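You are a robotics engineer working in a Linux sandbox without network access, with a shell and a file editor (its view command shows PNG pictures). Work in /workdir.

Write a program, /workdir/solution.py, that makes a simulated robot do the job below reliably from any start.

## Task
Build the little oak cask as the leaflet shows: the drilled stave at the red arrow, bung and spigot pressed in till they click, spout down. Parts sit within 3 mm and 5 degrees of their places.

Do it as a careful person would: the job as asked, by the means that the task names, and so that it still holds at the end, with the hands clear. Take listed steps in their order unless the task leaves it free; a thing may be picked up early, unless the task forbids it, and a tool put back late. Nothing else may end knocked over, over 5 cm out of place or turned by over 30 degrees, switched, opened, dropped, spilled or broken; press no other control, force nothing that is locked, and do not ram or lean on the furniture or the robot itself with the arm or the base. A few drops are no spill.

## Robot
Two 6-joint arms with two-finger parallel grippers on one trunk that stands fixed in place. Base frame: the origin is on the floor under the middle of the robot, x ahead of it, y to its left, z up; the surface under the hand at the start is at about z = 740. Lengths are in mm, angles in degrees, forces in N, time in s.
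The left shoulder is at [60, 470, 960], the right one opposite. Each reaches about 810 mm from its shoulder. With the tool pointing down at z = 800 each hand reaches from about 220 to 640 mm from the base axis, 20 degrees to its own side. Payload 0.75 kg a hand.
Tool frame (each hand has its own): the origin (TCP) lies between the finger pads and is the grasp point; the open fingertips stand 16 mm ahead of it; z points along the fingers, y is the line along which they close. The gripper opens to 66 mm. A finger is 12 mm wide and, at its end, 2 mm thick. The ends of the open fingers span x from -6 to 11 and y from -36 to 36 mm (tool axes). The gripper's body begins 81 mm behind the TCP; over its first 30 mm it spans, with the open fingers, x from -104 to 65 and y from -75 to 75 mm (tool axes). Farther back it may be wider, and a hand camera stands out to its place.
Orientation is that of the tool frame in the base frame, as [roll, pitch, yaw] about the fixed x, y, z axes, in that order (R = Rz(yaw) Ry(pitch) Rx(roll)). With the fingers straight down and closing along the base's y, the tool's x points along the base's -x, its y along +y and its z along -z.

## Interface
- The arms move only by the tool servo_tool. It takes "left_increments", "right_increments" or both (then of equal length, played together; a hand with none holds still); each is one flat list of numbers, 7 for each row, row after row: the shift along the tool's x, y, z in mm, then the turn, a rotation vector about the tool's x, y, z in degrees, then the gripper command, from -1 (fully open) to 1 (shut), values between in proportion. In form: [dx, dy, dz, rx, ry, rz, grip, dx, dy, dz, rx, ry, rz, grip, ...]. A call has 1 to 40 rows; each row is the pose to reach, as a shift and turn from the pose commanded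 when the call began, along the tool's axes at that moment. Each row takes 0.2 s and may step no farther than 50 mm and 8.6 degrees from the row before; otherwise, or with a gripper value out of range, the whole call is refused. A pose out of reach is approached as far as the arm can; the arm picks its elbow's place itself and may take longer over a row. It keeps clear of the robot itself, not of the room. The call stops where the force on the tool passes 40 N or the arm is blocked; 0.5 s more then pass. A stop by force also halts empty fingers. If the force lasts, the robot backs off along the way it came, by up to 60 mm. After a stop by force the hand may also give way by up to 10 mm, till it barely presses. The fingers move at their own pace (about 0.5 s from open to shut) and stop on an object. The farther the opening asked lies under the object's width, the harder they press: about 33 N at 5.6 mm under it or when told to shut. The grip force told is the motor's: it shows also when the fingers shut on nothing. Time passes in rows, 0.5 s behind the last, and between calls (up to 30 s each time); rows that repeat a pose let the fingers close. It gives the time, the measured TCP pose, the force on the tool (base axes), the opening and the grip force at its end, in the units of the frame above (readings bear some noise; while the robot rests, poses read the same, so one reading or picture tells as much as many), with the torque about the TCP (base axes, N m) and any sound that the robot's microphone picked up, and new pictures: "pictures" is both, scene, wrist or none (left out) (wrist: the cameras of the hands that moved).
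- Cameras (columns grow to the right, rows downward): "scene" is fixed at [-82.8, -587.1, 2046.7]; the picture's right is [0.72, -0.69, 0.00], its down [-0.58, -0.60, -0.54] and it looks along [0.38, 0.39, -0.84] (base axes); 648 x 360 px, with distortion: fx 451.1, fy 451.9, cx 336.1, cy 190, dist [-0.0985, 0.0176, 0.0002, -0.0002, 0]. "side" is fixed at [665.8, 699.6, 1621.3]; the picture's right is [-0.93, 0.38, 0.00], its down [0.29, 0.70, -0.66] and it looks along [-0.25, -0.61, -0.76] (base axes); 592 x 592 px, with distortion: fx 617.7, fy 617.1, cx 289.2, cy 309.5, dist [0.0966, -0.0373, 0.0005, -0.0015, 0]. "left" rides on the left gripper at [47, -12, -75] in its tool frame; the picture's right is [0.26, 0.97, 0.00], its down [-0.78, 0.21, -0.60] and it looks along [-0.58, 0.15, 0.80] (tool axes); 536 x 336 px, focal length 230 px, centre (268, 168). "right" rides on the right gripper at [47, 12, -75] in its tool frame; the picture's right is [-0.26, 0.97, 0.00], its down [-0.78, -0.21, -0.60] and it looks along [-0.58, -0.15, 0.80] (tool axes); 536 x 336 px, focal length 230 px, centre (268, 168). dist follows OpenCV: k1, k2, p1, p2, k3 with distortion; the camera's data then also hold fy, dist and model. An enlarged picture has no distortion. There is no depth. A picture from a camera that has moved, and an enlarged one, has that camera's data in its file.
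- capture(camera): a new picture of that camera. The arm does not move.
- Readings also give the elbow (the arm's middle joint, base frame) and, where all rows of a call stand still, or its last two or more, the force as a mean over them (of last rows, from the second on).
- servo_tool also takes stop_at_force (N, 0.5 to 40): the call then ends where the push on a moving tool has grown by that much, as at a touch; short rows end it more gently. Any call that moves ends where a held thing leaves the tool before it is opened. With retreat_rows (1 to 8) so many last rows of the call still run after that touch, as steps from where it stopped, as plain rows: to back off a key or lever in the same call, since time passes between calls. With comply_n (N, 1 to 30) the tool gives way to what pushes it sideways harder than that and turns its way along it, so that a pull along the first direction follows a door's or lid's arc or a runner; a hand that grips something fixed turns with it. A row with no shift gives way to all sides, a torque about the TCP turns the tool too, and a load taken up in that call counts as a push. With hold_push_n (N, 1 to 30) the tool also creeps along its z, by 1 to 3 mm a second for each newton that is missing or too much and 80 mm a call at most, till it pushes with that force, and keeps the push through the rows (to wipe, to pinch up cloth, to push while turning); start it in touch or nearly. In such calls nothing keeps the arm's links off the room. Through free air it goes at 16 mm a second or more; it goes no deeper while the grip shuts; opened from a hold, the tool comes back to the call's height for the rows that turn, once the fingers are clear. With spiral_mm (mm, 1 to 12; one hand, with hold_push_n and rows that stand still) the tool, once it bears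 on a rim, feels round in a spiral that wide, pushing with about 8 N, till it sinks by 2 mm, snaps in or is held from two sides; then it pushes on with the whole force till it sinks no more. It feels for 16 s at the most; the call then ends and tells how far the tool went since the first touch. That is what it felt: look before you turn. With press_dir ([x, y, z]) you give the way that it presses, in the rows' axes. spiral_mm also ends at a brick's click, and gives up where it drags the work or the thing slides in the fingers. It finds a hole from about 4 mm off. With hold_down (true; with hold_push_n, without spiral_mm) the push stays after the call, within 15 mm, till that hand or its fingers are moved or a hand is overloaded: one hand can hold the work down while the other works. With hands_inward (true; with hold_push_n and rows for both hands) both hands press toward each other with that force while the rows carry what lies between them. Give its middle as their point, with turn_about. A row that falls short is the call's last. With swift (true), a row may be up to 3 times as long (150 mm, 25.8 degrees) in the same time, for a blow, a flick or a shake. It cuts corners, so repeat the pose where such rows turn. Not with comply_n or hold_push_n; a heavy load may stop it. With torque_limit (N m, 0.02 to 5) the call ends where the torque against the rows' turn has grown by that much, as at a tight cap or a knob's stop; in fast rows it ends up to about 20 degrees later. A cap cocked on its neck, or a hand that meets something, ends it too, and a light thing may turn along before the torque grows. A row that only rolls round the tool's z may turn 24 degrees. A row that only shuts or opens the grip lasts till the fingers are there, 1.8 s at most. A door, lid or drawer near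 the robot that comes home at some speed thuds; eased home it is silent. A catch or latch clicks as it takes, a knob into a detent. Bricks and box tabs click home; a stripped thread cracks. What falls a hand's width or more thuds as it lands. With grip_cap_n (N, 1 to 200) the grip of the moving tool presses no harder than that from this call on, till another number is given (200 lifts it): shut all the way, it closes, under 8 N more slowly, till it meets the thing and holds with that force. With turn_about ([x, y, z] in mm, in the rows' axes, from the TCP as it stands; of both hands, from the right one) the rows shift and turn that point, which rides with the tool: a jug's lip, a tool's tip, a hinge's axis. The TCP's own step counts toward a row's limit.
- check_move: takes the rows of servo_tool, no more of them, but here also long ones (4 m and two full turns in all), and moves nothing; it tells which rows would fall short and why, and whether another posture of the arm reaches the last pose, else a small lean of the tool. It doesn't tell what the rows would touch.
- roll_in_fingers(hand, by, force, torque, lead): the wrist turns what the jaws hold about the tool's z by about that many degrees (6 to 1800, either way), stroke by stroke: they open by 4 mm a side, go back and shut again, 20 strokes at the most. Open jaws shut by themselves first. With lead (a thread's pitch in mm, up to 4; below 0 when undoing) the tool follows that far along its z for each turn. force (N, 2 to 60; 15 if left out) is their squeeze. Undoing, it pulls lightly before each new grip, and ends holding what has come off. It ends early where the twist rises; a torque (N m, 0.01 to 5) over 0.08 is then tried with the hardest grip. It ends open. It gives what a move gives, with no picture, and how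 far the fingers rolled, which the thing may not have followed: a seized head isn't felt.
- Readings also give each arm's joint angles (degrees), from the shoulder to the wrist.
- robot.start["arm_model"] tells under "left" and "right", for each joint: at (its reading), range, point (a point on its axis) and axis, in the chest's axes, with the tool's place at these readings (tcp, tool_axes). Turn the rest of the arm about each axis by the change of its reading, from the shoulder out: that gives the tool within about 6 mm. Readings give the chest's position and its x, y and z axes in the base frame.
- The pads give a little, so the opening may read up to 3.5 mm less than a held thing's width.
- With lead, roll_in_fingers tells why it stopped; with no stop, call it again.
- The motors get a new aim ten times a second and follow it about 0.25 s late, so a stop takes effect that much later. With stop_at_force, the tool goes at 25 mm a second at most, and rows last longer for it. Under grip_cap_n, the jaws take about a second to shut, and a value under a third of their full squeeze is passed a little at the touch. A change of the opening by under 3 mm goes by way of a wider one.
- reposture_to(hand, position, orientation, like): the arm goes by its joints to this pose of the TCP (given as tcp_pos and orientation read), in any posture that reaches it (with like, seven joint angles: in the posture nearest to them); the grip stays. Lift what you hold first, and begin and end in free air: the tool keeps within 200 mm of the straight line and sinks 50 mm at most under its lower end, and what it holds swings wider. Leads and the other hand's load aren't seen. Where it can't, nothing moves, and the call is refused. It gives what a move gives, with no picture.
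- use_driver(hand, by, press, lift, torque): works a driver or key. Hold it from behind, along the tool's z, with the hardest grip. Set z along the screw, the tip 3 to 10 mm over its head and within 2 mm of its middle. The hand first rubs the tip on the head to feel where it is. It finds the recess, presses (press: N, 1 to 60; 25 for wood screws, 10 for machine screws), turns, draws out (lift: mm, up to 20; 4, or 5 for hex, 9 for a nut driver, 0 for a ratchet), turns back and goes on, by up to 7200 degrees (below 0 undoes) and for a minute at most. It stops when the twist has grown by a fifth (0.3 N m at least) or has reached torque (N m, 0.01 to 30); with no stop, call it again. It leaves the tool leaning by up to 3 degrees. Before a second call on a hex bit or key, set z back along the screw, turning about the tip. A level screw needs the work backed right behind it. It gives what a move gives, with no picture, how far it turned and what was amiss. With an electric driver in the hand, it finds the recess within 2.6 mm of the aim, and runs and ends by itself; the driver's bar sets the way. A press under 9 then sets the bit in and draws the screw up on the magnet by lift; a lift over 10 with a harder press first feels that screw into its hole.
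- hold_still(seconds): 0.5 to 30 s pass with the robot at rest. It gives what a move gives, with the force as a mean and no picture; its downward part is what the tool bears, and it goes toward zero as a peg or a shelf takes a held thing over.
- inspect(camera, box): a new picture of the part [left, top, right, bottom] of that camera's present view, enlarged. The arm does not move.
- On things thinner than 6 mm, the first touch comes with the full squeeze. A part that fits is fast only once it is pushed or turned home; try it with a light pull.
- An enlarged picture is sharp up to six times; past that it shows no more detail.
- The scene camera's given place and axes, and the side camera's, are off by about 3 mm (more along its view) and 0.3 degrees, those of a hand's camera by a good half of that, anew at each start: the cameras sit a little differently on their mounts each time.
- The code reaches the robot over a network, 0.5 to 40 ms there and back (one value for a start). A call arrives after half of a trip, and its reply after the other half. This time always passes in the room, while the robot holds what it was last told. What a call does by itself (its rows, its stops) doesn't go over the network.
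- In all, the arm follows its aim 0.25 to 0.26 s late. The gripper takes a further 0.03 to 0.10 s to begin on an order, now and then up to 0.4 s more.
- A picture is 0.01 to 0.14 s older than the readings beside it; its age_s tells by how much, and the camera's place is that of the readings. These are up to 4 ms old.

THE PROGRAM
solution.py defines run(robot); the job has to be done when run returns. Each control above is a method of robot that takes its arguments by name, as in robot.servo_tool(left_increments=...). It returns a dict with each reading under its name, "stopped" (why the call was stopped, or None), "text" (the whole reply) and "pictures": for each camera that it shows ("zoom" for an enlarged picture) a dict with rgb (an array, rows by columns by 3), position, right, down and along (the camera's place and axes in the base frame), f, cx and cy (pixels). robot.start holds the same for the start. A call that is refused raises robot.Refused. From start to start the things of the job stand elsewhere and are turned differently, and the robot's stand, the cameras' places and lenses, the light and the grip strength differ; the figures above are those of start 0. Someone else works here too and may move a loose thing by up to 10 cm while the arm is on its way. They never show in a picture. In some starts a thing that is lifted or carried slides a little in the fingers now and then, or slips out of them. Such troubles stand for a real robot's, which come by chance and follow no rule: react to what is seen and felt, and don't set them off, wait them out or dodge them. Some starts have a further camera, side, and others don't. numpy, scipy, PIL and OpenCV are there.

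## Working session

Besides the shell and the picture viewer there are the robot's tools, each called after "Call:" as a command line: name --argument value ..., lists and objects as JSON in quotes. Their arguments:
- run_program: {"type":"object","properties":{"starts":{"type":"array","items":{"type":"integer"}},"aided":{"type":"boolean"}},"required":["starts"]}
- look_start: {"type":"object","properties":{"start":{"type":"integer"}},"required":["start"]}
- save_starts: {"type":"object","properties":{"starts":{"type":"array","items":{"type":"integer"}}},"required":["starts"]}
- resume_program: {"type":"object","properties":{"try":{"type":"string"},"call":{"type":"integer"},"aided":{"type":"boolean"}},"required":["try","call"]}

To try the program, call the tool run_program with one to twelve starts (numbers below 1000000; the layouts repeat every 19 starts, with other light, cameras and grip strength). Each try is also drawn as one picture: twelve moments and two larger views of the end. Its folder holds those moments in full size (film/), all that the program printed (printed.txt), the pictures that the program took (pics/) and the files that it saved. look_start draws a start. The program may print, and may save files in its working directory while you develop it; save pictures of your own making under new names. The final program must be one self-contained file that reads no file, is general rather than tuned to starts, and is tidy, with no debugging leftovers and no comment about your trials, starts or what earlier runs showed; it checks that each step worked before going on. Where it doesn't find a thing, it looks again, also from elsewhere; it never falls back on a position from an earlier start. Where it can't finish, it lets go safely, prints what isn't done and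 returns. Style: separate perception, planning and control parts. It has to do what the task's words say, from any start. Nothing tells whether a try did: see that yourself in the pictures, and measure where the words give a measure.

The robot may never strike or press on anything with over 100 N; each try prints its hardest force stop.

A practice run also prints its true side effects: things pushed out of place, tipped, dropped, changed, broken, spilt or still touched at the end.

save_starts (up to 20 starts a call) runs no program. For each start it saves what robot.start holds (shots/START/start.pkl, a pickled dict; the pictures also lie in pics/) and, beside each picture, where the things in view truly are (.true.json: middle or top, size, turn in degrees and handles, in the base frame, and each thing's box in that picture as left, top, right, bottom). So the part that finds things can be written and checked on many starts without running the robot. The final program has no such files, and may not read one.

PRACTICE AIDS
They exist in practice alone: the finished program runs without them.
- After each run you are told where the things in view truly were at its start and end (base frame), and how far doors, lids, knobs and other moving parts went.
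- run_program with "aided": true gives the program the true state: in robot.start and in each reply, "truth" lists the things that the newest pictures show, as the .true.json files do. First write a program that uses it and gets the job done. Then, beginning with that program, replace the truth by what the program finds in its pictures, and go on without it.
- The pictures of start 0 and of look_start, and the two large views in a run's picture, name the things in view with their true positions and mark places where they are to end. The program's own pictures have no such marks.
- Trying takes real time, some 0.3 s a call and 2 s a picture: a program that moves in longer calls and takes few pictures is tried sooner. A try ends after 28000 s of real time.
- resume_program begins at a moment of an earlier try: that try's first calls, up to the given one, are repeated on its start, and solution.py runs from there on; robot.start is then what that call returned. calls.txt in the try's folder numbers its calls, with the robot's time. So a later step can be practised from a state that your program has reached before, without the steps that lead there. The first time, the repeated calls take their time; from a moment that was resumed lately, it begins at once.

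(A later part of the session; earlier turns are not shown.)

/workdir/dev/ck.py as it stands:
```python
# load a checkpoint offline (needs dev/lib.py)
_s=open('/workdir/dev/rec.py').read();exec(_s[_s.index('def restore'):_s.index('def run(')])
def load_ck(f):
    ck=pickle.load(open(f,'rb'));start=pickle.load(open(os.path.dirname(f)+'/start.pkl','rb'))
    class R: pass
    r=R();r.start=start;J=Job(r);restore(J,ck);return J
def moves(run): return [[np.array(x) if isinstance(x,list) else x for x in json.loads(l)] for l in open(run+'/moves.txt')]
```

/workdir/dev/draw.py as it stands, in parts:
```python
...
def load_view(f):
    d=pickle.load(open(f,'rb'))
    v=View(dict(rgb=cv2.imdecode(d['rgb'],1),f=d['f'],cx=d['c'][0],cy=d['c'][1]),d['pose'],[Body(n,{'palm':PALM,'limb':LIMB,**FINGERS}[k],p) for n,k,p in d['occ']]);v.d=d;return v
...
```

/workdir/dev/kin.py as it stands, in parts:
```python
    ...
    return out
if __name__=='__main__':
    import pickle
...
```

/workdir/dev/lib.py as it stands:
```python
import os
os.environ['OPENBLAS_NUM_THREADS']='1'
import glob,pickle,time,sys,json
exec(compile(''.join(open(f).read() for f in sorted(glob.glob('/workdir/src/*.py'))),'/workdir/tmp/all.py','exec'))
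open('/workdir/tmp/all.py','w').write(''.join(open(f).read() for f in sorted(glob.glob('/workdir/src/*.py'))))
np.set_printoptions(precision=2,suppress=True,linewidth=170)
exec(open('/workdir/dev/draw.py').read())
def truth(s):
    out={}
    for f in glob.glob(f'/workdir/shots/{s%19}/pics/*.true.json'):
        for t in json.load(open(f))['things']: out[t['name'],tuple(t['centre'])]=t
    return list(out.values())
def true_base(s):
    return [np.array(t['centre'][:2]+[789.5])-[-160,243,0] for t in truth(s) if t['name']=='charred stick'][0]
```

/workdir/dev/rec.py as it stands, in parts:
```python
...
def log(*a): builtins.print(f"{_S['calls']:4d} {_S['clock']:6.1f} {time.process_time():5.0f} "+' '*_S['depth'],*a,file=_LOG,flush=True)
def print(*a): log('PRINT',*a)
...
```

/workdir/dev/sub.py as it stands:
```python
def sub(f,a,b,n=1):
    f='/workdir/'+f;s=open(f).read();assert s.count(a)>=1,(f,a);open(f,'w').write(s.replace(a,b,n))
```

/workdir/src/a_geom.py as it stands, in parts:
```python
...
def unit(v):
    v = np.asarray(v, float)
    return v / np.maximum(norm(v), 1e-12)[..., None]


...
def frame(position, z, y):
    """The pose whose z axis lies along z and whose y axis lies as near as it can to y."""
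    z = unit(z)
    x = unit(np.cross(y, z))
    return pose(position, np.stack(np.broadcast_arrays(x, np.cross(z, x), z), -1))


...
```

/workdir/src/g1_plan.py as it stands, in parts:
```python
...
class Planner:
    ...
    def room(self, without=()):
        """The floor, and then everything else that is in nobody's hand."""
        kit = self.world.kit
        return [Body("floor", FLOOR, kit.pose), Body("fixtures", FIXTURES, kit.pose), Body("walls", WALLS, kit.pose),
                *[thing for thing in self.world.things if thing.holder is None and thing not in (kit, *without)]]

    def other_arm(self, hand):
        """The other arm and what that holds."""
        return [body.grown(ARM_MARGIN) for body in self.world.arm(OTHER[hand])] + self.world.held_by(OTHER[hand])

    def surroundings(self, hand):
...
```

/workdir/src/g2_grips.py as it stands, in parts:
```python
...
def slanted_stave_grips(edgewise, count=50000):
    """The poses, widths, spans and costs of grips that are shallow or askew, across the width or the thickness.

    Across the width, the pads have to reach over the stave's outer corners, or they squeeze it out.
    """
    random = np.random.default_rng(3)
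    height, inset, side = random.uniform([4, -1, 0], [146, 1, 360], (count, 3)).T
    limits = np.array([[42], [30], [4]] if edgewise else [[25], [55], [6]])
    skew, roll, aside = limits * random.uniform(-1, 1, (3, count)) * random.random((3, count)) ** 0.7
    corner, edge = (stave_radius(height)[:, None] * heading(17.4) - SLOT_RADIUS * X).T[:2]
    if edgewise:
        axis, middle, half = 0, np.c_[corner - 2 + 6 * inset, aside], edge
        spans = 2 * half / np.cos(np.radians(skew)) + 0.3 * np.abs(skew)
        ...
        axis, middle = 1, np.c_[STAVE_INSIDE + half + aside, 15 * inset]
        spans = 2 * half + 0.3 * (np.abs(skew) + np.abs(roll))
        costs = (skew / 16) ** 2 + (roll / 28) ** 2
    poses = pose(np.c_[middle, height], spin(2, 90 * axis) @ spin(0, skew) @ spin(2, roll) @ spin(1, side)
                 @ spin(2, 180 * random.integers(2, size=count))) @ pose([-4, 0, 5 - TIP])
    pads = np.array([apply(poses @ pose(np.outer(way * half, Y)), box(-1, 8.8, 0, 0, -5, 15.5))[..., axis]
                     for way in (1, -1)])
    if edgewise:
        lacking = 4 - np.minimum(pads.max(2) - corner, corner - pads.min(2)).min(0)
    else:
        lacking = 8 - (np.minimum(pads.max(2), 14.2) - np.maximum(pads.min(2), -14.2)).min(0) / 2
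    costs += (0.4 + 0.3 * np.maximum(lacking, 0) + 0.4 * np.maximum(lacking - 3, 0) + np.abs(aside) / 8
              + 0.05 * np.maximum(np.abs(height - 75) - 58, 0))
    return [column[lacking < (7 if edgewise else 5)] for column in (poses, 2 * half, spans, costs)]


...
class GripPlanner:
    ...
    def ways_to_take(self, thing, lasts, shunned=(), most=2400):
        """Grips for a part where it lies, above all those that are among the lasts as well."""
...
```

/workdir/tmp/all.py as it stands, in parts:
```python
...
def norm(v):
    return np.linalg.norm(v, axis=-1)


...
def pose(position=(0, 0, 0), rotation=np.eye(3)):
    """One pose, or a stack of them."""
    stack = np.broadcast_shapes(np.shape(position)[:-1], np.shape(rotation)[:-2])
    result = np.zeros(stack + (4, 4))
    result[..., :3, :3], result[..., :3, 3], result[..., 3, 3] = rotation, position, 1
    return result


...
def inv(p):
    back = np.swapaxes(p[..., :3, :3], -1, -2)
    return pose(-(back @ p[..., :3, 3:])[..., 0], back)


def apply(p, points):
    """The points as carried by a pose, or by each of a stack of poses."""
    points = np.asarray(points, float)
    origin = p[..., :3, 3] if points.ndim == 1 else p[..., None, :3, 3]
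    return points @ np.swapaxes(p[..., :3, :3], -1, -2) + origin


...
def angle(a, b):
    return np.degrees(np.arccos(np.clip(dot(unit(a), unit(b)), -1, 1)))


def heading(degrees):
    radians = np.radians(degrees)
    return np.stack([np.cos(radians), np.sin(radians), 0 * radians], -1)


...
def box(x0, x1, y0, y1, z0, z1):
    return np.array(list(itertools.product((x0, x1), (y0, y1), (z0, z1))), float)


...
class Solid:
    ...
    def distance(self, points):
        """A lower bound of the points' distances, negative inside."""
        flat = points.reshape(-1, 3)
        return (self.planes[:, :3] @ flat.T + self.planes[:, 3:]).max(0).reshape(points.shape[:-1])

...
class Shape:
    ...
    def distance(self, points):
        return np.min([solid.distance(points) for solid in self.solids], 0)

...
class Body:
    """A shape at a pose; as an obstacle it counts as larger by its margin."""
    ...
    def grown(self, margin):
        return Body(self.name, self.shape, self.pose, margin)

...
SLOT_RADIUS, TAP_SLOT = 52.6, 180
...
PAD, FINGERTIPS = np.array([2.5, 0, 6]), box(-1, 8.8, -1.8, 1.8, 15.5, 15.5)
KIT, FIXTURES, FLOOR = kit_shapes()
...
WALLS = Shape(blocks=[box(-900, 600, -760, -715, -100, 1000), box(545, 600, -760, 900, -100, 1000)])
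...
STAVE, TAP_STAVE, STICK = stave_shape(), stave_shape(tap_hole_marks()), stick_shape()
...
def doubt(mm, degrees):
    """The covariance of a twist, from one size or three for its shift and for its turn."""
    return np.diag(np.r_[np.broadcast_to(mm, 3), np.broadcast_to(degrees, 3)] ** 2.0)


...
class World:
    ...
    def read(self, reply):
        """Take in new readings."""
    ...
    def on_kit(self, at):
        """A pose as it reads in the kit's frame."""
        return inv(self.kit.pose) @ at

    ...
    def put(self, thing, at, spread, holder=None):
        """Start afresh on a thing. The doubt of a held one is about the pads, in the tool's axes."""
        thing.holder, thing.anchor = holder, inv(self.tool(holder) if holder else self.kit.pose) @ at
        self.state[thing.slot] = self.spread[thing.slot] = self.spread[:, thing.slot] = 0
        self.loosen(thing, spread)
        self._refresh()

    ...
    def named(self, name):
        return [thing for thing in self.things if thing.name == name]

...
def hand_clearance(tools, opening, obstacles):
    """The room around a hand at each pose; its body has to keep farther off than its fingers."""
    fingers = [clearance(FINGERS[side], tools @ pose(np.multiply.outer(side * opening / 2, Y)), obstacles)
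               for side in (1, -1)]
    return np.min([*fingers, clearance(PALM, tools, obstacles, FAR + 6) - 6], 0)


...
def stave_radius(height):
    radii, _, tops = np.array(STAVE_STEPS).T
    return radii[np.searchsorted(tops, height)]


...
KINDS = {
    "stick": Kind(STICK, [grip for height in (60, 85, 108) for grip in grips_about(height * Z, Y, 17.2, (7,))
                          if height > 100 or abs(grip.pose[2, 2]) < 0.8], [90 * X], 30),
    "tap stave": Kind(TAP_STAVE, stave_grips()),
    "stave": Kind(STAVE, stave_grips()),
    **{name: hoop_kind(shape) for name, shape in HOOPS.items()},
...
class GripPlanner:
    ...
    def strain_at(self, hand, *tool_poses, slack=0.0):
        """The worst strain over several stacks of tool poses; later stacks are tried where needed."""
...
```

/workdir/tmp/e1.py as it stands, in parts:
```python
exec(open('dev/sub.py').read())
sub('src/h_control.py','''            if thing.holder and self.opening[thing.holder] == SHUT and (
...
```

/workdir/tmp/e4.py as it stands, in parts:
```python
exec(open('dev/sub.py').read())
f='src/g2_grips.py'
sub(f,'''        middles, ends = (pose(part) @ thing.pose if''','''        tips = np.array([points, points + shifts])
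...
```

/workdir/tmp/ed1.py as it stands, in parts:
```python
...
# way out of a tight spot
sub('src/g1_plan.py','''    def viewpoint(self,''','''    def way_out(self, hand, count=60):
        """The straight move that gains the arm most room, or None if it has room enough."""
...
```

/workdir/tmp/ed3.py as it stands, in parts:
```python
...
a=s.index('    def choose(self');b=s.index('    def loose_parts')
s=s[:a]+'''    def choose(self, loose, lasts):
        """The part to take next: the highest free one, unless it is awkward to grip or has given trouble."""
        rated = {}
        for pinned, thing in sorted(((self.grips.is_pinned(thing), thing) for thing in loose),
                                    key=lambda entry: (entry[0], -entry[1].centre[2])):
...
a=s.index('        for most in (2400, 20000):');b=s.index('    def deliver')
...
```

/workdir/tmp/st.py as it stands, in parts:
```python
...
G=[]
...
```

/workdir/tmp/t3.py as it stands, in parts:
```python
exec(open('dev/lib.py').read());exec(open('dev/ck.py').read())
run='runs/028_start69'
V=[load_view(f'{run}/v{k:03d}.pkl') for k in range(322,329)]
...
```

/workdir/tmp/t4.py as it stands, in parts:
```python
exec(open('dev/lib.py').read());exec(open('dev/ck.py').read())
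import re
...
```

View /workdir/tmp/m.png

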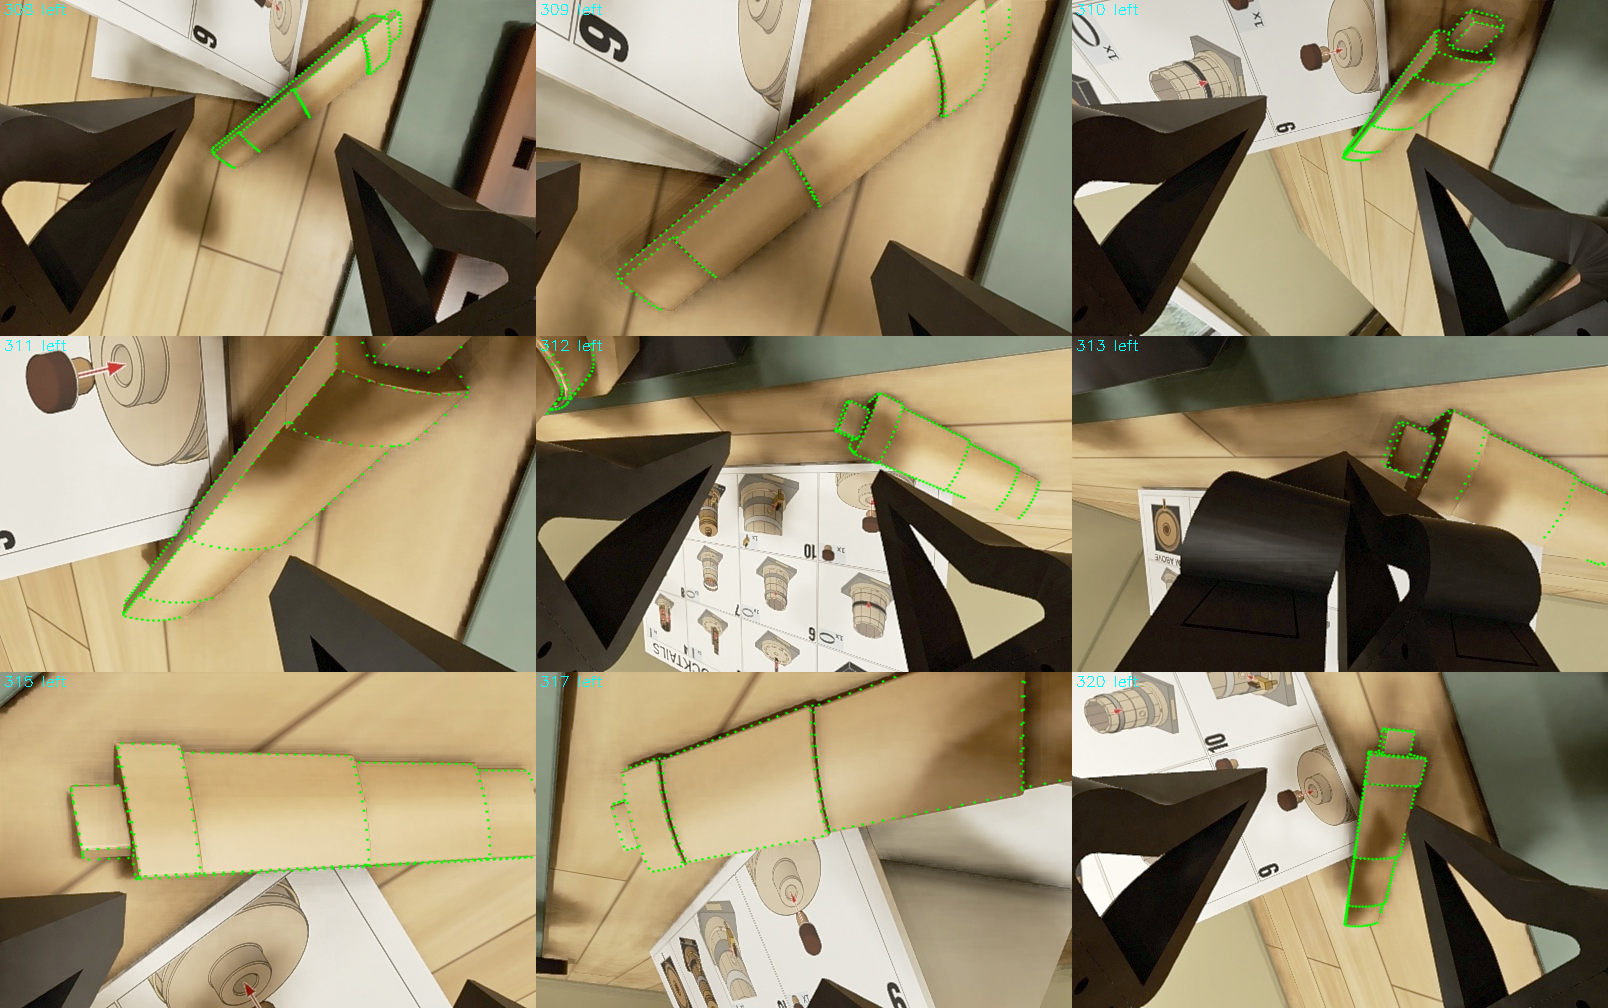

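```bash
cd /workdir && cat > tmp/g12.py <<'EOF'
exec(open('dev/lib.py').read());exec(open('dev/ck.py').read())
def state(run,ck,v):
    J=load_ck(f'runs/{run}/ck{ck:04d}.pkl');w=J.world
    T=load_view(f'runs/{run}/v{v:03d}.pkl').d['things'];kit=[p for n,p,h in T if n=='kit'][0]
    t=min([t for t in w.named('stave') if not t.seated],key=lambda t:norm(apply(inv(w.kit.pose),t.centre)[:2]-[180,184]))
    p=min([inv(kit)@p for n,p,h in T if n=='stave'],key=lambda p:norm(apply(p,STAVE.centre)[:2]-[180,184]))
    w.put(t,w.kit.pose@p,doubt(1,1));return J,t
def bites(poses):
    # how far each pad reaches past the outer corner, inward and outward
    c=apply(poses,[4,0,11.]);h=np.clip(c[:,2],0,149)
    corner,edge=(stave_radius(h)[:,None]*heading(17.4)-SLOT_RADIUS*X).T[:2]
    out=[]
    for way in (1,-1):
        s=(np.sign(way*poses[:,1,1])*edge-c[:,1])/poses[:,1,1]
        p=apply(poses@pose(np.outer(s,Y)),box(-1,8.8,0,0,-5,15.5))[...,0]
        out.append(corner-p.min(1))
    return np.array(out).T
if __name__=='__main__':
    J,t=state('028_start69',619,311);w=J.world;G=J.grips
    p=w.on_kit(t.pose);print(p,apply(p,np.array([-14*Z,150*Z])),w.on_kit(w.named('leaflet')[0].pose),w.kit.pose[:3,3])
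    print('lowest',apply(p,STAVE.corners)[:,2].min())
    poses,widths,spans,costs,fam=KINDS['stave'].first_grips
    tools=t.pose@poses;live=np.flatnonzero(tools[:,2,2]<.3)
    st=G.strain_at('left',tools[live],pose(30*Z)@tools[live]);live,st=live[np.isfinite(st)],st[np.isfinite(st)];print(len(poses),len(live))
    room=J.planner.room([t]);fl=hand_clearance(tools[live],widths[live],room[:1]);fo=hand_clearance(tools[live],spans[live]+7,room[:1]);fi=hand_clearance(tools[live],spans[live]+7,room[1:])
    ok=(fl>0)&(fi>.8);print(ok.sum())
    live,st,fl,fo,fi=[a[ok] for a in (live,st,fl,fo,fi)];B=bites(poses[live])
    for k in np.argsort(costs[live]+st)[:40]:
        i=live[k];print(f'c{costs[i]:.1f} st{st[k]:.1f} f{fam[i]} w{widths[i]:.0f} shut{fl[k]:.1f} open{fo[k]:.1f} firm{fi[k]:.1f} bite{B[k].round(1)} p{apply(poses[i],PAD).round()} y{poses[i][:3,1]} z{poses[i][:3,2]} slant{angle(tools[i][:3,2],-Z):.0f} yz{tools[i][2,1]:.2f}')
EOF
timeout 300 python -u tmp/g12.py; cat tmp/st.py | head -40
```

```text
[[ -0.67   0.42   0.61 138.61]
 [  0.53  -0.31   0.79 129.48]
 [  0.52   0.85  -0.01 -35.48]
 [  0.     0.     0.     1.  ]] [[130.06 118.39 -35.33]
 [230.17 248.28 -37.15]] [[  1.    -0.07   0.03 209.36]
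 [  0.07   1.     0.   -21.25]
 [ -0.03   0.     1.   -44.33]
 [  0.     0.     0.     1.  ]] [517.65  31.33 788.24]
lowest -52.97094751251384
89691 4868
109
c2.2 st0.2 f-1 w36 shut0.2 open-2.7 firm3.3 bite[15.7  1.9] p[ 4.  4. 35.] y[-0.35  0.93 -0.12] z[-0.93 -0.36  0.  ] slant38 yz0.61
c2.2 st0.4 f-1 w36 shut0.8 open-1.9 firm2.3 bite[ 0.4 10.6] p[ 9.  4. 66.] y[ 0.27 -0.96 -0.05] z[-0.9  -0.27  0.35] slant45 yz-0.68
c2.7 st0.1 f-1 w36 shut0.2 open-2.8 firm3.8 bite[-0.  12.4] p[ 7.  2. 21.] y[ 0.32 -0.94 -0.12] z[-0.95 -0.32 -0.04] slant40 yz-0.63
c2.4 st0.5 f-1 w36 shut0.8 open-3.8 firm15.7 bite[1.7 9.2] p[ 9.  3. 38.] y[ 0.2  -0.94  0.27] z[-0.93 -0.27 -0.26] slant45 yz-0.71
c2.8 st0.2 f-1 w36 shut0.2 open-2.6 firm6.9 bite[-0.4 10.2] p[ 9.  2. 56.] y[ 0.28 -0.96 -0.07] z[-0.96 -0.28 -0.03] slant43 yz-0.67
c2.8 st0.2 f-1 w36 shut1.0 open-1.9 firm3.3 bite[14.3  0.1] p[ 6.  4. 41.] y[-0.36  0.92  0.13] z[-0.88 -0.39  0.29] slant38 yz0.60
c1.8 st1.3 f-1 w34 shut0.1 open-2.8 firm7.2 bite[7.9 1. ] p[  7.   4. 104.] y[-0.2   0.98 -0.04] z[-0.96 -0.2  -0.17] slant48 yz0.74
c2.9 st0.3 f-1 w36 shut0.2 open-1.8 firm6.6 bite[16.6 -0. ] p[ 5.  3. 64.] y[-0.42  0.91 -0.01] z[-0.9  -0.41  0.16] slant35 yz0.56
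c2.9 st0.4 f-1 w36 shut0.5 open-2.6 firm2.0 bite[10.8 -0.4] p[ 9.  3. 31.] y[-0.29  0.95  0.12] z[-0.93 -0.25 -0.28] slant46 yz0.66
c2.9 st0.5 f-1 w36 shut0.5 open-2.2 firm10.5 bite[-0.6  9.7] p[10.  2. 42.] y[ 0.27 -0.96  0.06] z[-0.93 -0.28 -0.25] slant44 yz-0.68
c3.3 st0.1 f-1 w38 shut2.6 open-0.5 firm3.9 bite[-0.8 12.3] p[10.  4. 14.] y[ 0.33 -0.94 -0.14] z[-0.94 -0.32 -0.08] slant40 yz-0.63
c3.1 st0.3 f-1 w36 shut0.5 open-2.0 firm4.5 bite[-1.2  7. ] p[11.  2. 48.] y[ 0.22 -0.98 -0.  ] z[-0.96 -0.22 -0.19] slant47 yz-0.72
c3.2 st0.3 f-1 w36 shut0.2 open-2.9 firm10.3 bite[17.3  0.7] p[ 5.  3. 27.] y[-0.41  0.89 -0.19] z[-0.91 -0.42 -0.02] slant34 yz0.55
c2.4 st1.2 f-1 w36 shut0.5 open-1.7 firm10.7 bite[ 0.7 14.3] p[ 6.  4. 64.] y[ 0.35 -0.93  0.02] z[-0.92 -0.35 -0.16] slant39 yz-0.61
c3.3 st0.3 f-1 w36 shut0.3 open-3.6 firm3.0 bite[12.4  0. ] p[ 8.  2. 68.] y[-0.31  0.92  0.24] z[-0.86 -0.38  0.34] slant39 yz0.62
c3.2 st0.4 f-1 w36 shut0.2 open-2.5 firm3.3 bite[-1.   9.7] p[10.  2. 34.] y[ 0.29 -0.96 -0.05] z[-0.93 -0.26 -0.25] slant45 yz-0.67
c3.3 st0.3 f-1 w36 shut0.9 open-4.0 firm1.6 bite[10.2  0.8] p[ 9.  3. 50.] y[-0.24  0.91  0.33] z[-0.92 -0.32  0.22] slant41 yz0.65
c3.4 st0.3 f-1 w36 shut2.4 open-0.4 firm4.5 bite[-1.6  8.9] p[10.  5. 42.] y[ 0.28 -0.96 -0.08] z[-0.95 -0.26 -0.16] slant44 yz-0.67
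c3.4 st0.3 f-1 w34 shut1.5 open-1.1 firm3.9 bite[ 5.7 -1.6] p[10.  4. 82.] y[-0.21  0.98 -0.  ] z[-0.97 -0.21 -0.12] slant47 yz0.73
c3.6 st0.2 f-1 w36 shut0.5 open-4.5 firm13.7 bite[ 0.5 10.7] p[ 9.  3. 37.] y[ 0.26 -0.9   0.34] z[-0.95 -0.31 -0.1 ] slant41 yz-0.64
c3.6 st0.2 f-1 w36 shut1.1 open-1.1 firm10.8 bite[14.7 -1.1] p[ 7.  3. 26.] y[-0.4   0.92 -0.03] z[-0.91 -0.4  -0.05] slant35 yz0.58
c3.5 st0.4 f-1 w34 shut0.0 open-4.7 firm6.0 bite[ 0.2 10.1] p[  8.   2. 101.] y[ 0.26 -0.91 -0.32] z[-0.86 -0.37  0.35] slant40 yz-0.64
c3.5 st0.4 f-1 w36 shut1.6 open-1.2 firm9.2 bite[-1.7  6.5] p[12.  3. 40.] y[ 0.22 -0.97  0.05] z[-0.93 -0.23 -0.29] slant48 yz-0.72
c3.8 st0.2 f-1 w36 shut0.2 open-2.6 firm9.1 bite[15.3 -0.8] p[ 7.  2. 23.] y[-0.4   0.9   0.14] z[-0.91 -0.41 -0.  ] slant35 yz0.56
c3.7 st0.3 f-1 w34 shut0.5 open-2.6 firm22.3 bite[ 4.  -2.1] p[ 10.   3. 119.] y[-0.17  0.98  0.06] z[-0.98 -0.17  0.01] slant49 yz0.75
c3.2 st1.0 f-1 w36 shut0.3 open-3.2 firm14.8 bite[-0.9  7. ] p[12.  2. 56.] y[ 0.21 -0.97  0.14] z[-0.93 -0.24 -0.28] slant47 yz-0.72
c3.3 st0.8 f-1 w33 shut0.1 open-2.7 firm20.4 bite[ 6.5 -1.5] p[  6.   4. 130.] y[-0.24  0.97 -0.05] z[-0.96 -0.22  0.19] slant46 yz0.71
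c4.0 st0.2 f-1 w36 shut0.0 open-3.9 firm5.2 bite[13.6 -0.1] p[ 8.  1. 23.] y[-0.34  0.9  -0.26] z[-0.92 -0.38 -0.11] slant37 yz0.60
c3.7 st0.6 f-1 w34 shut0.0 open-3.5 firm10.0 bite[ 5.7 -1.6] p[10.  2. 72.] y[-0.21  0.97 -0.15] z[-0.98 -0.21 -0.03] slant46 yz0.72
c4.1 st0.2 f-1 w38 shut1.1 open-2.2 firm11.4 bite[19.   1.9] p[ 5.  4. 11.] y[-0.41  0.89 -0.21] z[-0.91 -0.42 -0.03] slant34 yz0.55
c4.1 st0.2 f-1 w36 shut1.3 open-3.4 firm10.1 bite[10.6 -0.6] p[10.  2. 28.] y[-0.28  0.91 -0.32] z[-0.93 -0.33 -0.13] slant40 yz0.63
c3.3 st1.0 f-1 w36 shut0.3 open-4.8 firm25.0 bite[12.5  1.8] p[ 8.  2. 43.] y[-0.27  0.9  -0.36] z[-0.9  -0.36 -0.24] slant39 yz0.63
c3.6 st0.8 f-1 w33 shut0.2 open-4.7 firm25.0 bite[-0.2  5.3] p[  7.   4. 138.] y[ 0.16 -0.95 -0.28] z[-0.96 -0.21  0.19] slant47 yz-0.72
c4.1 st0.3 f-1 w36 shut0.7 open-4.0 firm5.4 bite[-0.8  9.4] p[11.  2. 72.] y[ 0.26 -0.92 -0.31] z[-0.94 -0.31  0.13] slant41 yz-0.64
c2.9 st1.5 f-1 w36 shut0.4 open-4.8 firm16.8 bite[0.9 7.9] p[10.  2. 65.] y[ 0.18 -0.93  0.32] z[-0.92 -0.27 -0.27] slant45 yz-0.71
c4.2 st0.2 f-1 w36 shut3.2 open0.7 firm1.3 bite[ 8.2 -2.8] p[10.  5. 33.] y[-0.29  0.96  0.03] z[-0.96 -0.29  0.  ] slant42 yz0.66
c4.1 st0.3 f-1 w34 shut1.1 open-1.9 firm2.4 bite[ 7.5 -2.4] p[ 9.  4. 82.] y[-0.28  0.96  0.1 ] z[-0.83 -0.29  0.48] slant47 yz0.67
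c3.3 st1.2 f-1 w34 shut0.0 open-4.1 firm14.4 bite[ 6.3 -0.8] p[  9.   3. 116.] y[-0.2   0.96 -0.21] z[-0.98 -0.21 -0.05] slant47 yz0.72
c4.0 st0.5 f-1 w36 shut1.0 open-1.5 firm12.1 bite[ 9.9 -2.1] p[11.  3. 50.] y[-0.32  0.95  0.05] z[-0.92 -0.29 -0.25] slant43 yz0.64
c3.6 st1.0 f-1 w34 shut0.6 open-1.9 firm5.7 bite[-1.8  9.7] p[  8.   5. 116.] y[ 0.32 -0.95 -0.04] z[-0.77 -0.28  0.57] slant49 yz-0.64
import glob,re,numpy as np
def P(l): return np.array(re.search(r'@\[([^\]]*)\]',l).group(1).split(),float)
G=[]
for r in sorted(glob.glob('/workdir/runs/02[3468]_start*')):
    L=open(r+'/log.txt').read().split('\n')
    for i,l in enumerate(L):
        if 'PRINT' in l and 'slipped out' in l:
            prev=[x for x in L[:i] if re.search(r' (take|pass_on|insertion|lay_down) ',x)][-1]
            fg=[x for x in L[i:] if 'forget' in x][:1]
            ad=[x for x in L[i:i+40] if ' add ' in x]
            g=[x for x in L[:i] if ' grip ' in x][-1]
            print(r[-11:],l.split()[0],'after',' '.join(prev.split()[3:5])[:18],prev.split()[0],'|',' '.join(g.split()[:1]+g.split()[4:8]),'| at',fg and P(fg[0]),'->',[P(a) for a in ad])
        if re.search(r' take (tap )?stave',l):
            c=float(re.search(r',c([\d.]+),',l).group(1));nx=[x for x in L[i+1:i+30] if 'PRINT' in x or '== CK' in x][0]
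            G.append((c,r[-11:],l.split()[0],l[l.index('@'):],nx[nx.index('PRINT'):] if 'PRINT' in nx else 'ok'))
for g in sorted(G):
    if g[0]>2.2 or 'gripped' in g[-1] or 'come up' in g[-1]: print(*g)
print(len(G))
```

```bash
cd /workdir && grep -n "class Body" -A32 src/a_geom.py; cat > tmp/bite.py <<'EOF'
__name__='x'
exec(open('tmp/g12.py').read())
import re
def V(k,l): return np.array(re.search(k+r'\[([^\]]*)\]',l).group(1).split(),float)
R=[]
for r in sorted(glob.glob('/workdir/runs/02[2345678]_start*')):
    if not os.path.exists(r+'/log.txt'):continue
    L=open(r+'/log.txt').read().split('\n')
    for i,l in enumerate(L):
        if re.search(r' take (tap )?stave',l) and ',y[' in l:
            p,y,z=V(',p',l),unit(V(',y',l)),unit(V(',z',l))
            if abs(y[1])<.7:continue
            T=frame(p,z,y)@pose(-PAD);b=bites(T[None])[0]
            nx=[x for x in L[i+1:i+30] if 'PRINT' in x or '== CK' in x or 'END' in x][0]
            c=float(re.search(r',c([\d.]+),',l).group(1))
            R.append((round(b.min(),1),round(b.max(),1),c,r[-11:],l.split()[0],V('@',l),p,z,nx[nx.index('PRINT'):] if 'PRINT' in nx else 'ok'))
R.sort(key=lambda r:r[0]);print(len(R))
for r in R:
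    if r[0]<4.5 or 'gripped' in r[-1]:print(*r)
EOF
timeout 300 python -u tmp/bite.py
```

```text
267:class Body:
268-    """A shape at a pose; as an obstacle it counts as larger by its margin."""
269-
270-    def __init__(self, name, shape, at, margin=0.0):
271-        self.name, self.shape, self.pose, self.margin = name, shape, at, margin
272-
273-    @property
274-    def centre(self):
275-        return apply(self.pose, self.shape.centre)
276-
277-    def moved(self, by):
278-        return Body(self.name, self.shape, by @ self.pose)
279-
280-    def grown(self, margin):
281-        return Body(self.name, self.shape, self.pose, margin)
282-
283-    def hides(self, eyes, points, slack=0.0):
284-        hidden = passes_near(eyes, points, self.centre, self.shape.radius + abs(slack))
285-        if hidden.any():
286-            back = inv(self.pose)
287-            eyes = apply(back, np.broadcast_to(eyes, points.shape)[hidden])
288-            points = apply(back, points[hidden])
289-            hidden[hidden] = np.any([solid.hides(eyes, points, slack)
290-                                     for solid in self.shape.solids], 0)
291-        return hidden
292-
293-    def distance(self, points):
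294-        return self.shape.distance(apply(inv(self.pose), points))
295-
296-
297-def hidden_by(bodies, eyes, points, slack=-0.15):
298-    hidden = np.zeros(points.shape[:-1], bool)
299-    for body in bodies:
403
-8.4 28.9 8.0 024_start50 317 [-46. 147. -13.] [6. 1. 1.] [-0.58 -0.67  0.47] PRINT Setback: the stave isn't where it was.
-0.4 13.4 9.0 024_start51 984 [ 67. 202. -26.] [ 8. -5. 71.] [-0.65  0.58 -0.49] ok
-0.2 9.9 4.0 022_start33 311 [-102.  126.   -7.] [ 9. -4. 50.] [-0.81  0.38  0.45] PRINT Setback: the stave has slipped out.
0.8 10.9 4.1 024_start50 683 [180. 184. -35.] [ 9.  4. 66.] [-0.9  -0.27  0.35] PRINT Setback: the stave wasn't gripped as planned.
1.1 7.9 3.6 028_start69 642 [186. 193. -34.] [12.  5. 16.] [-0.97 -0.2  -0.16] PRINT Setback: the stave wasn't gripped as planned.
1.2 9.6 2.8 027_start28 145 [151.  30. -42.] [13.  0.  8.] [-0.68 -0.11  0.73] ok
3.3 10.4 1.4 022_start21 529 [150. 230. -37.] [ 9. -2. 45.] [-0.82  0.21  0.54] ok
3.5 4.4 0.4 022_start19 371 [-11. 370. -32.] [11.  0. 34.] [-0.93 -0.    0.37] ok
3.6 9.9 1.1 022_start26 277 [ 51. 166. -13.] [ 8. -1. 21.] [-0.95  0.17  0.25] ok
3.6 9.9 0.9 023_start45 272 [ 52. 166. -13.] [ 8. -1. 21.] [-0.95  0.17  0.25] ok
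3.6 9.9 0.9 024_start64 275 [ 52. 166. -14.] [ 8. -1. 21.] [-0.95  0.17  0.25] ok
3.6 9.9 0.9 028_start83 282 [ 52. 166. -14.] [ 8. -1. 21.] [-0.95  0.17  0.25] ok
3.8 6.1 0.5 024_start25 262 [ 69. 191. -11.] [10.  0. 36.] [-0.99 -0.06 -0.11] ok
3.8 5.7 1.2 028_start61 771 [161. 282. -42.] [  9.  -1. 124.] [-0.85  0.14 -0.5 ] ok
3.8 6.1 0.5 028_start63 288 [ 69. 189. -13.] [10.  0. 36.] [-0.99 -0.06 -0.11] ok
4.0 6.5 2.1 028_start61 741 [138. 283. -42.] [11.  0. 73.] [-0.84  0.13 -0.53] PRINT Setback: the stave wasn't gripped as planned.
4.1 4.4 1.3 024_start35 465 [223. 347. -42.] [12. -1. 29.] [-0.82 -0.    0.57] ok
4.1 6.3 0.9 024_start51 795 [205. 366. -42.] [11. -0. 21.] [-0.78  0.11  0.61] ok
4.1 6.3 1.5 026_start56 730 [189. 304. -45.] [11. -1. 31.] [-0.81  0.13  0.57] ok
4.1 4.4 1.1 028_start54 437 [224. 346. -42.] [12. -1. 29.] [-0.82 -0.    0.57] ok
4.1 6.3 0.9 028_start70 410 [205. 365. -43.] [11. -0. 21.] [-0.78  0.11  0.61] ok
4.2 8.8 7.6 022_start34 838 [ 96. 232. -34.] [  4.  -4. 117.] [-0.57  0.54 -0.62] PRINT Setback: the stave isn't to be seen.
4.2 9.8 1.1 027_start28 21 [188. 203. -18.] [ 8. -1. 41.] [-0.98  0.16  0.14] PRINT Setback: no way.
4.2 9.8 1.1 027_start66 21 [187. 203. -19.] [ 8. -1. 41.] [-0.98  0.16  0.14] PRINT Setback: no way.
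4.3 4.3 3.0 022_start20 694 [107. 192. -32.] [  8.  -0. 107.] [-0.85  0.08 -0.52] ok
4.3 4.5 0.5 026_start43 544 [-137.  489.  -35.] [ 8. -0. 88.] [-0.98  0.   -0.21] ok
4.3 4.7 0.5 026_start90 533 [121. 423. -43.] [  8.  -1. 113.] [-0.92  0.01 -0.4 ] ok
4.4 5.5 0.4 026_start38 453 [-11. 370. -32.] [10.  0. 37.] [-0.93 -0.02  0.37] ok
4.4 5.5 0.4 028_start58 378 [ 41. 430. -37.] [10.  0. 37.] [-0.93 -0.02  0.37] ok
13.8 13.8 0.4 022_start33 1079 [118. 305. -11.] [ 2.  0. 58.] [1. 0. 0.] PRINT Setback: the stave wasn't gripped as planned.
15.0 18.5 2.6 022_start33 1176 [125. 293. -18.] [-3.  0. 92.] [ 0.97 -0.1  -0.2 ] PRINT Setback: the stave wasn't gripped as planned.
19.6 19.6 0.9 026_start43 659 [126. 164. -39.] [ -2.   0. -11.] [0.71 0.   0.71] PRINT Setback: the stave wasn't gripped as planned.
20.0 20.1 1.4 022_start34 936 [120. 237. -27.] [ -5.   2. 100.] [ 0.88 -0.04 -0.47] PRINT Setback: the stave wasn't gripped as planned.
20.5 24.7 7.8 022_start34 710 [106. 227. -33.] [-9.  1. 83.] [ 0.86 -0.3  -0.41] PRINT Setback: the stave wasn't gripped as planned.
21.8 25.0 10.4 023_start45 671 [128. 196. -42.] [-11.   2. 142.] [ 0.83 -0.39 -0.41] PRINT Setback: the stave wasn't gripped as planned.
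23.3 23.3 1.1 028_start61 662 [116. 461. -46.] [-5.  0. -9.] [1. 0. 0.] PRINT Setback: the stave wasn't gripped as planned.
23.8 24.6 10.8 022_start34 962 [123. 233. -35.] [-13.  -1. 136.] [ 0.87 -0.28 -0.41] PRINT Setback: the stave wasn't gripped as planned.
24.6 24.6 1.5 028_start70 550 [-19. 210. -34.] [-5.  0. -7.] [ 0.97  0.   -0.26] PRINT Setback: the stave wasn't gripped as planned.
```

```bash
cd /workdir && sed -i 's/if r\[0\]<4.5 or .gripped. in r\[-1\]:/if r[6][2]<0:/' tmp/bite.py && timeout 300 python -u tmp/bite.py; for a in "026_start43 659" "028_start61 662" "028_start70 550" "028_start61 741"; do set -- $a; n=$(grep -n "^ *$2 .* take " runs/$1/log.txt | head -1 | cut -d: -f1); echo $a; sed -n "$((n-3)),$((n+7))p" runs/$1/log.txt | cut -c1-170; grep -A30 "^ *$2 .* take " runs/$1/log.txt | grep -E " add | take " | cut -c1-170; done
```

```text
403
19.6 19.6 0.9 026_start43 659 [126. 164. -39.] [ -2.   0. -11.] [0.71 0.   0.71] PRINT Setback: the stave wasn't gripped as planned.
21.3 21.3 2.0 024_start39 460 [-19. 213. -34.] [-3.  0. -8.] [1. 0. 0.] ok
21.3 21.3 0.9 024_start42 584 [116. 462. -44.] [-3.  0. -8.] [1. 0. 0.] ok
21.3 21.3 0.9 026_start41 475 [-115.  419.  -36.] [-3.  0. -8.] [1. 0. 0.] ok
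21.3 21.3 0.9 026_start66 465 [ 88. 299. -33.] [-3.  0. -8.] [1. 0. 0.] ok
21.3 21.3 1.6 028_start55 678 [-111.  254.  -32.] [-3.  0. -8.] [1. 0. 0.] ok
21.3 21.3 2.4 028_start58 485 [-19. 214. -33.] [-3.  0. -8.] [1. 0. 0.] ok
21.3 21.3 0.9 028_start70 260 [-117.  202.  -33.] [-3.  0. -8.] [1. 0. 0.] ok
21.6 21.6 1.2 026_start38 580 [121.  91. -38.] [ -4.   0. -12.] [0.71 0.   0.71] ok
21.9 21.9 0.9 024_start25 817 [211. 428. -46.] [-3.  0. -9.] [0.97 0.   0.26] ok
21.9 21.9 2.4 024_start36 727 [-110.  254.  -33.] [-3.  0. -9.] [0.97 0.   0.26] ok
21.9 21.9 1.5 026_start41 578 [-30. 328. -33.] [-3.  0. -9.] [0.97 0.   0.26] ok
21.9 21.9 0.9 026_start46 474 [ -8. 341. -33.] [-3.  0. -9.] [0.97 0.   0.26] ok
21.9 21.9 0.9 026_start49 516 [  13. -337.  -33.] [-3.  0. -9.] [0.97 0.   0.26] ok
21.9 21.9 0.9 028_start63 652 [212. 427. -44.] [-3.  0. -9.] [0.97 0.   0.26] ok
23.0 23.0 2.3 026_start46 586 [230. 276. -44.] [ -3.   0. -13.] [0.87 0.   0.5 ] ok
23.3 23.3 1.1 026_start49 456 [ 83. 284. -34.] [-5.  0. -9.] [1. 0. 0.] ok
23.3 23.3 1.1 028_start61 662 [116. 461. -46.] [-5.  0. -9.] [1. 0. 0.] PRINT Setback: the stave wasn't gripped as planned.
23.6 23.6 1.3 024_start51 687 [-117.  201.  -34.] [ -5.   0. -11.] [0.87 0.   0.5 ] ok
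24.6 24.6 1.3 026_start56 778 [-55. 428. -42.] [ -5.   0. -10.] [0.97 0.   0.26] ok
24.6 24.6 1.5 028_start70 550 [-19. 210. -34.] [-5.  0. -7.] [ 0.97  0.   -0.26] PRINT Setback: the stave wasn't gripped as planned.
25.0 25.0 1.6 024_start64 565 [178. 377. -43.] [ -5.   0. -11.] [0.87 0.   0.5 ] ok
25.0 25.0 1.7 026_start43 755 [143. 158. -44.] [ -5.   0. -11.] [0.87 0.   0.5 ] ok
026_start43 659
 656 1291.8   300  == CK stave S(144) seated 9
 656 1291.8   305  check_on stave@[126. 164. -38.]
 658 1301.4   305   v325 left f230 | kit 57/0.60/57 d0.7,0.1 | stave 106/0.78/106 d2.0,2.3
 659 1301.4   308  take stave@[126. 164. -39.] G(left,w18,o36,c0.9,f15,p[ -2.   0. -11.],y[0. 1. 0.],z[0.71 0.   0.71])
 659 1301.4   308   v326 left f415 | kit 9/0.62/8 d0.0,0.0 | stave 108/0.78/109 d0.2,0.3
 661 1308.0   308   v327 left f230 | kit 60/0.63/60 d1.9,0.2 | stave 27/0.59/11 d0.5,1.4
 663 1310.2   309   v328 left f230 | kit 47/0.74/47 d2.1,0.1 | stave 34/0.68/34 d0.5,0.2
 666 1315.9   309   grip left 0.0 -> 0.1 F [-4.6, 1.2, 1.1]
 668 1318.2   309   grip left 36.0 -> 35.8 F [-3.0, 0.5, 0.6]
 669 1320.6   309  PRINT Setback: the stave wasn't gripped as planned.
 669 1320.6   309  recover stave@[126. 165. -39.]
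 659 1301.4   308  take stave@[126. 164. -39.] G(left,w18,o36,c0.9,f15,p[ -2.   0. -11.],y[0. 1. 0.],z[0.71 0.   0.71])
 683 1351.7   316    add stave@[141. 149. -43.]
 689 1370.2   323  take stave@[165. 304. -38.] G(left,w36,o54,c0.2,f155,p[ 2.  0. 28.],y[-0. -1.  0.],z[0.87 0.   0.5 ])
028_start61 662
 659 1108.3   102  == CK stave S(144) seated 9
 659 1108.3   103  check_on stave@[116. 462. -43.]
 661 1117.1   104   v327 left f230 | kit 69/0.75/69 d2.3,0.1 | stave 61/0.59/62 d1.8,1.0
 662 1117.1   105  take stave@[116. 461. -46.] G(left,w18,o36,c1.1,f26,p[-5.  0. -9.],y[0. 1. 0.],z[1. 0. 0.])
 662 1117.1   105   v328 left f545 | kit NO 3/0.74/3 | stave 90/0.65/90 d1.0,0.7
 664 1123.1   105   v329 left f230 | kit 26/0.76/27 d1.5,0.2 | stave 61/0.68/62 d1.8,3.7
 666 1125.2   105   v330 left f230 | kit 13/0.71/2 d1.9,0.2 | stave 67/0.67/67 d1.0,0.4
 668 1128.4   105   grip left 0.0 -> 27.8 F [1.5, -0.8, 3.5]
 670 1130.5   105   grip left 36.0 -> 36.1 F [2.9, 0.5, -0.7]
 671 1133.0   105  PRINT Setback: the stave wasn't gripped as planned.
 671 1133.0   105  recover stave@[117. 462. -46.]
 662 1117.1   105  take stave@[116. 461. -46.] G(left,w18,o36,c1.1,f26,p[-5.  0. -9.],y[0. 1. 0.],z[1. 0. 0.])
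 687 1177.2   107    add stave@[119. 461. -43.]
 693 1189.6   109  take stave@[119. 461. -46.] G(left,w34,o54,c1.8,f-1,p[-7. -0. 85.],y[0.04 1.   0.07],z[ 0.96 -0.06  0.27])
028_start70 550
 546  942.5    89   v264 left f230 | kit 206/0.70/206 d0.2,0.1 | stave 69/0.63/70 d0.5,0.7
 547  942.5    89   v265 left f444 | kit 59/0.57/59 d0.3,0.0 | stave 85/0.63/84 d0.7,1.6
 549  948.4    89   v266 left f230 | kit 223/0.68/223 d0.7,0.1 | stave 52/0.59/52 d0.4,0.1
 550  948.4    90  take stave@[-19. 210. -34.] G(left,w18,o36,c1.5,f27,p[-5.  0. -7.],y[0. 1. 0.],z[ 0.97  0.   -0.26])
 550  948.4    90   v267 left f502 | kit 50/0.68/50 d0.1,0.0 | stave 77/0.64/77 d0.5,0.2
 552  955.5    90   v268 left f230 | kit 227/0.71/227 d0.9,0.1 | stave 79/0.66/80 d0.8,2.5
 554  957.5    90   v269 left f230 | kit 84/0.65/84 d0.3,0.1 | stave 60/0.55/58 d0.1,0.8
 557  962.8    90   grip left 0.0 -> 30.4 F [-5.2, 4.3, 0.7]
 559  965.1    90   grip left 36.4 -> 36.5 F [0.4, -0.7, 0.4]
 560  967.4    90  PRINT Setback: the stave wasn't gripped as planned.
 560  967.4    90  recover stave@[-19. 210. -35.]
 550  948.4    90  take stave@[-19. 210. -34.] G(left,w18,o36,c1.5,f27,p[-5.  0. -7.],y[0. 1. 0.],z[ 0.97  0.   -0.26])
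 576 1010.7    92    add stave@[-21. 210. -33.]
 583 1031.2    96  take stave@[ 98. 272. -34.] G(left,w33,o45,c1.3,f-1,p[ -7.   0. 124.],y[ 0.01 -1.   -0.  ],z[ 0.92  0.01 -0.39])
028_start61 741
 738 1255.3   113  == CK stave S(-144) seated 10
 738 1255.3   113  check_on stave@[139. 283. -42.]
 740 1259.6   113   v364 left f230 | kit 35/0.61/35 d2.0,0.2 | stave 73/0.76/74 d1.2,0.8
 741 1259.6   115  take stave@[138. 283. -42.] G(left,w36,o46,c2.1,f-1,p[11.  0. 73.],y[0.07 0.99 0.13],z[-0.84  0.13 -0.53])
 741 1259.6   115   v365 left f508 | kit 36/0.82/36 d0.1,0.0 | stave 89/0.67/89 d0.2,0.4
 743 1264.2   115   v366 left f230 | kit 24/0.54/25 d1.2,0.3 | stave 65/0.70/65 d1.8,0.3
 745 1266.3   115   v367 left f230 | kit 9/0.54/5 d2.1,0.2 | stave 50/0.64/51 d0.7,0.1
 748 1272.3   115   grip left 0.0 -> 0.1 F [-1.8, 1.4, 2.0]
 750 1274.6   115   grip left 45.6 -> 45.8 F [4.7, -1.0, -0.2]
 751 1276.9   115  PRINT Setback: the stave wasn't gripped as planned.
 751 1276.9   115  recover stave@[138. 284. -42.]
 741 1259.6   115  take stave@[138. 283. -42.] G(left,w36,o46,c2.1,f-1,p[11.  0. 73.],y[0.07 0.99 0.13],z[-0.84  0.13 -0.53])
 765 1306.9   117    add stave@[161. 283. -42.]
 771 1320.4   119  take stave@[161. 282. -42.] G(left,w34,o56,c1.2,f-1,p[  9.  -1. 124.],y[0.05 0.98 0.18],z[-0.85  0.14 -0.5 ])
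```

```bash
cd /workdir && cat > tmp/e2.py <<'EOF'
exec(open('dev/sub.py').read())
sub('src/g1_plan.py','''        """The floor, and then everything else that is in nobody's hand."""
        kit = self.world.kit
        return [Body("floor", FLOOR, kit.pose), Body("fixtures", FIXTURES, kit.pose), Body("walls", WALLS, kit.pose),
''','''        """The floor, and then everything else that is in nobody's hand.

        A part that is left out and that seems to reach into the floor shows how much lower the floor is there.
        """
        kit = self.world.kit
        floor = Body("floor", FLOOR, kit.pose)
        sunk = min([0, *[floor.distance(apply(thing.pose, thing.shape.corners)).min() for thing in without]])
        return [floor.grown(max(sunk, -5)), Body("fixtures", FIXTURES, kit.pose), Body("walls", WALLS, kit.pose),
''')
sub('src/g2_grips.py','''        lacking = 4 - np.minimum(pads.max(2) - corner, corner - pads.min(2)).min(0)
''','''        lacking = np.maximum(4 - (pads.max(2) - corner), 9 - 2 * (corner - pads.min(2))).max(0)
''')
sub('src/g2_grips.py','''    Across the width, the pads have to reach over the stave's outer corners, or they squeeze it out.
''','''    Across the width, the pads have to reach over the stave's outer corners or they squeeze it out,
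    above all if they come from its round side.
''')
EOF
python tmp/e2.py; cat > tmp/t1.py <<'EOF'
__name__='x'
exec(open('tmp/g12.py').read())
for s in range(19):
    try:b=true_base(s)
    except Exception: continue
    print(s,[((np.array(t['centre'])-b).round().tolist()) for t in truth(s) if 'stave' in t['name'] and (t['centre'][0]-b[0]>135 or t['centre'][1]-b[1]>430)],[(np.array(t['centre'])-b).round().tolist()+[t.get('turn')] for t in truth(s) if 'leaf' in t['name']][:1])
J,t=state('028_start69',619,311);w=J.world;G=J.grips
for g in sorted(G.ways_to_take(t,[],most=20000),key=lambda g:g.cost)[:12]:
    print(f'c{g.cost:.1f} f{g.family} w{g.width:.0f} o{g.opening:.0f} bite{bites(g.pose[None]).round(1)} p{apply(g.pose,PAD).round()} y{g.pose[:3,1]} z{g.pose[:3,2]}')
EOF
timeout 300 python -u tmp/t1.py
```

```text
0 [[154.0, 328.0, -34.0]] []
1 [[9.0, 434.0, -22.0], [165.0, 296.0, -28.0], [-97.0, 506.0, -40.0]] []
2 [[149.0, 229.0, -34.0], [-72.0, 499.0, -40.0]] []
3 [[-113.0, 463.0, -44.0]] []
4 [[116.0, 462.0, -44.0], [124.0, 449.0, -30.0], [138.0, 283.0, -40.0], [-187.0, 440.0, -42.0]] []
5 [[165.0, 303.0, -38.0], [-137.0, 489.0, -36.0]] []
6 [[212.0, 428.0, -44.0], [193.0, 369.0, -40.0]] []
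7 [[179.0, 377.0, -42.0], [183.0, 358.0, -28.0]] []
8 [[231.0, 273.0, -44.0], [184.0, 135.0, -10.0], [-12.0, 522.0, -44.0]] []
9 [[-88.0, 439.0, -26.0], [186.0, 203.0, -18.0], [184.0, 111.0, -20.0], [-101.0, 449.0, -44.0]] []
10 [[185.0, 293.0, -38.0], [-79.0, 437.0, -38.0], [139.0, 214.0, -34.0]] []
11 [[203.0, 301.0, -34.0], [185.0, 229.0, -42.0]] []
12 [[156.0, 336.0, -34.0], [150.0, 278.0, -34.0], [179.0, 185.0, -32.0]] []
13 [[205.0, 366.0, -40.0], [161.0, 197.0, -28.0]] []
14 [[-128.0, 453.0, -34.0]] []
15 [] []
16 [[183.0, 413.0, -44.0], [223.0, 346.0, -40.0], [185.0, 145.0, 16.0]] []
17 [[165.0, 372.0, -36.0]] []
18 [[189.0, 302.0, -40.0], [162.0, 176.0, 6.0]] []
c3.3 f-1 w36 o44 bite[[12.9  4.1]] p[ 5.  4. 41.] y[-0.24  0.97 -0.06] z[-0.97 -0.24 -0.03]
c3.4 f-1 w36 o49 bite[[ 2.6 15.2]] p[ 4.  4. 63.] y[ 0.33 -0.94 -0.04] z[-0.94 -0.33 -0.01]
c3.5 f-1 w36 o44 bite[[12.8  3.2]] p[ 6.  4. 54.] y[-0.26  0.96  0.07] z[-0.94 -0.23 -0.25]
c3.8 f-1 w36 o46 bite[[ 5.  12.5]] p[ 5.  4. 61.] y[ 0.2  -0.97  0.15] z[-0.95 -0.23 -0.23]
c3.8 f-1 w36 o44 bite[[ 3.  14.3]] p[ 5.  3. 67.] y[ 0.3  -0.95 -0.05] z[-0.95 -0.29 -0.14]
c3.8 f-1 w36 o43 bite[[11.6  4.1]] p[ 7.  3. 64.] y[-0.2   0.98  0.01] z[-0.94 -0.19 -0.29]
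c3.8 f-1 w36 o45 bite[[ 3.1 11.5]] p[ 7.  3. 56.] y[ 0.22 -0.97 -0.12] z[-0.97 -0.23  0.03]
c3.9 f-1 w36 o51 bite[[15.7  1.9]] p[ 4.  4. 35.] y[-0.35  0.93 -0.12] z[-0.93 -0.36  0.  ]
c3.9 f-1 w36 o44 bite[[14.1  5.2]] p[ 5.  4. 36.] y[-0.24  0.97  0.04] z[-0.93 -0.22 -0.31]
c4.0 f-1 w38 o45 bite[[ 2.6 17.8]] p[6. 2. 8.] y[ 0.37 -0.93  0.03] z[-0.92 -0.37  0.12]
c4.0 f-1 w36 o44 bite[[ 3.1 17.8]] p[ 4.  2. 37.] y[ 0.38 -0.92  0.03] z[-0.92 -0.38 -0.12]
c4.1 f-1 w36 o43 bite[[ 3.8 17.9]] p[ 3.  3. 18.] y[ 0.36 -0.93 -0.01] z[-0.92 -0.36  0.16]
```

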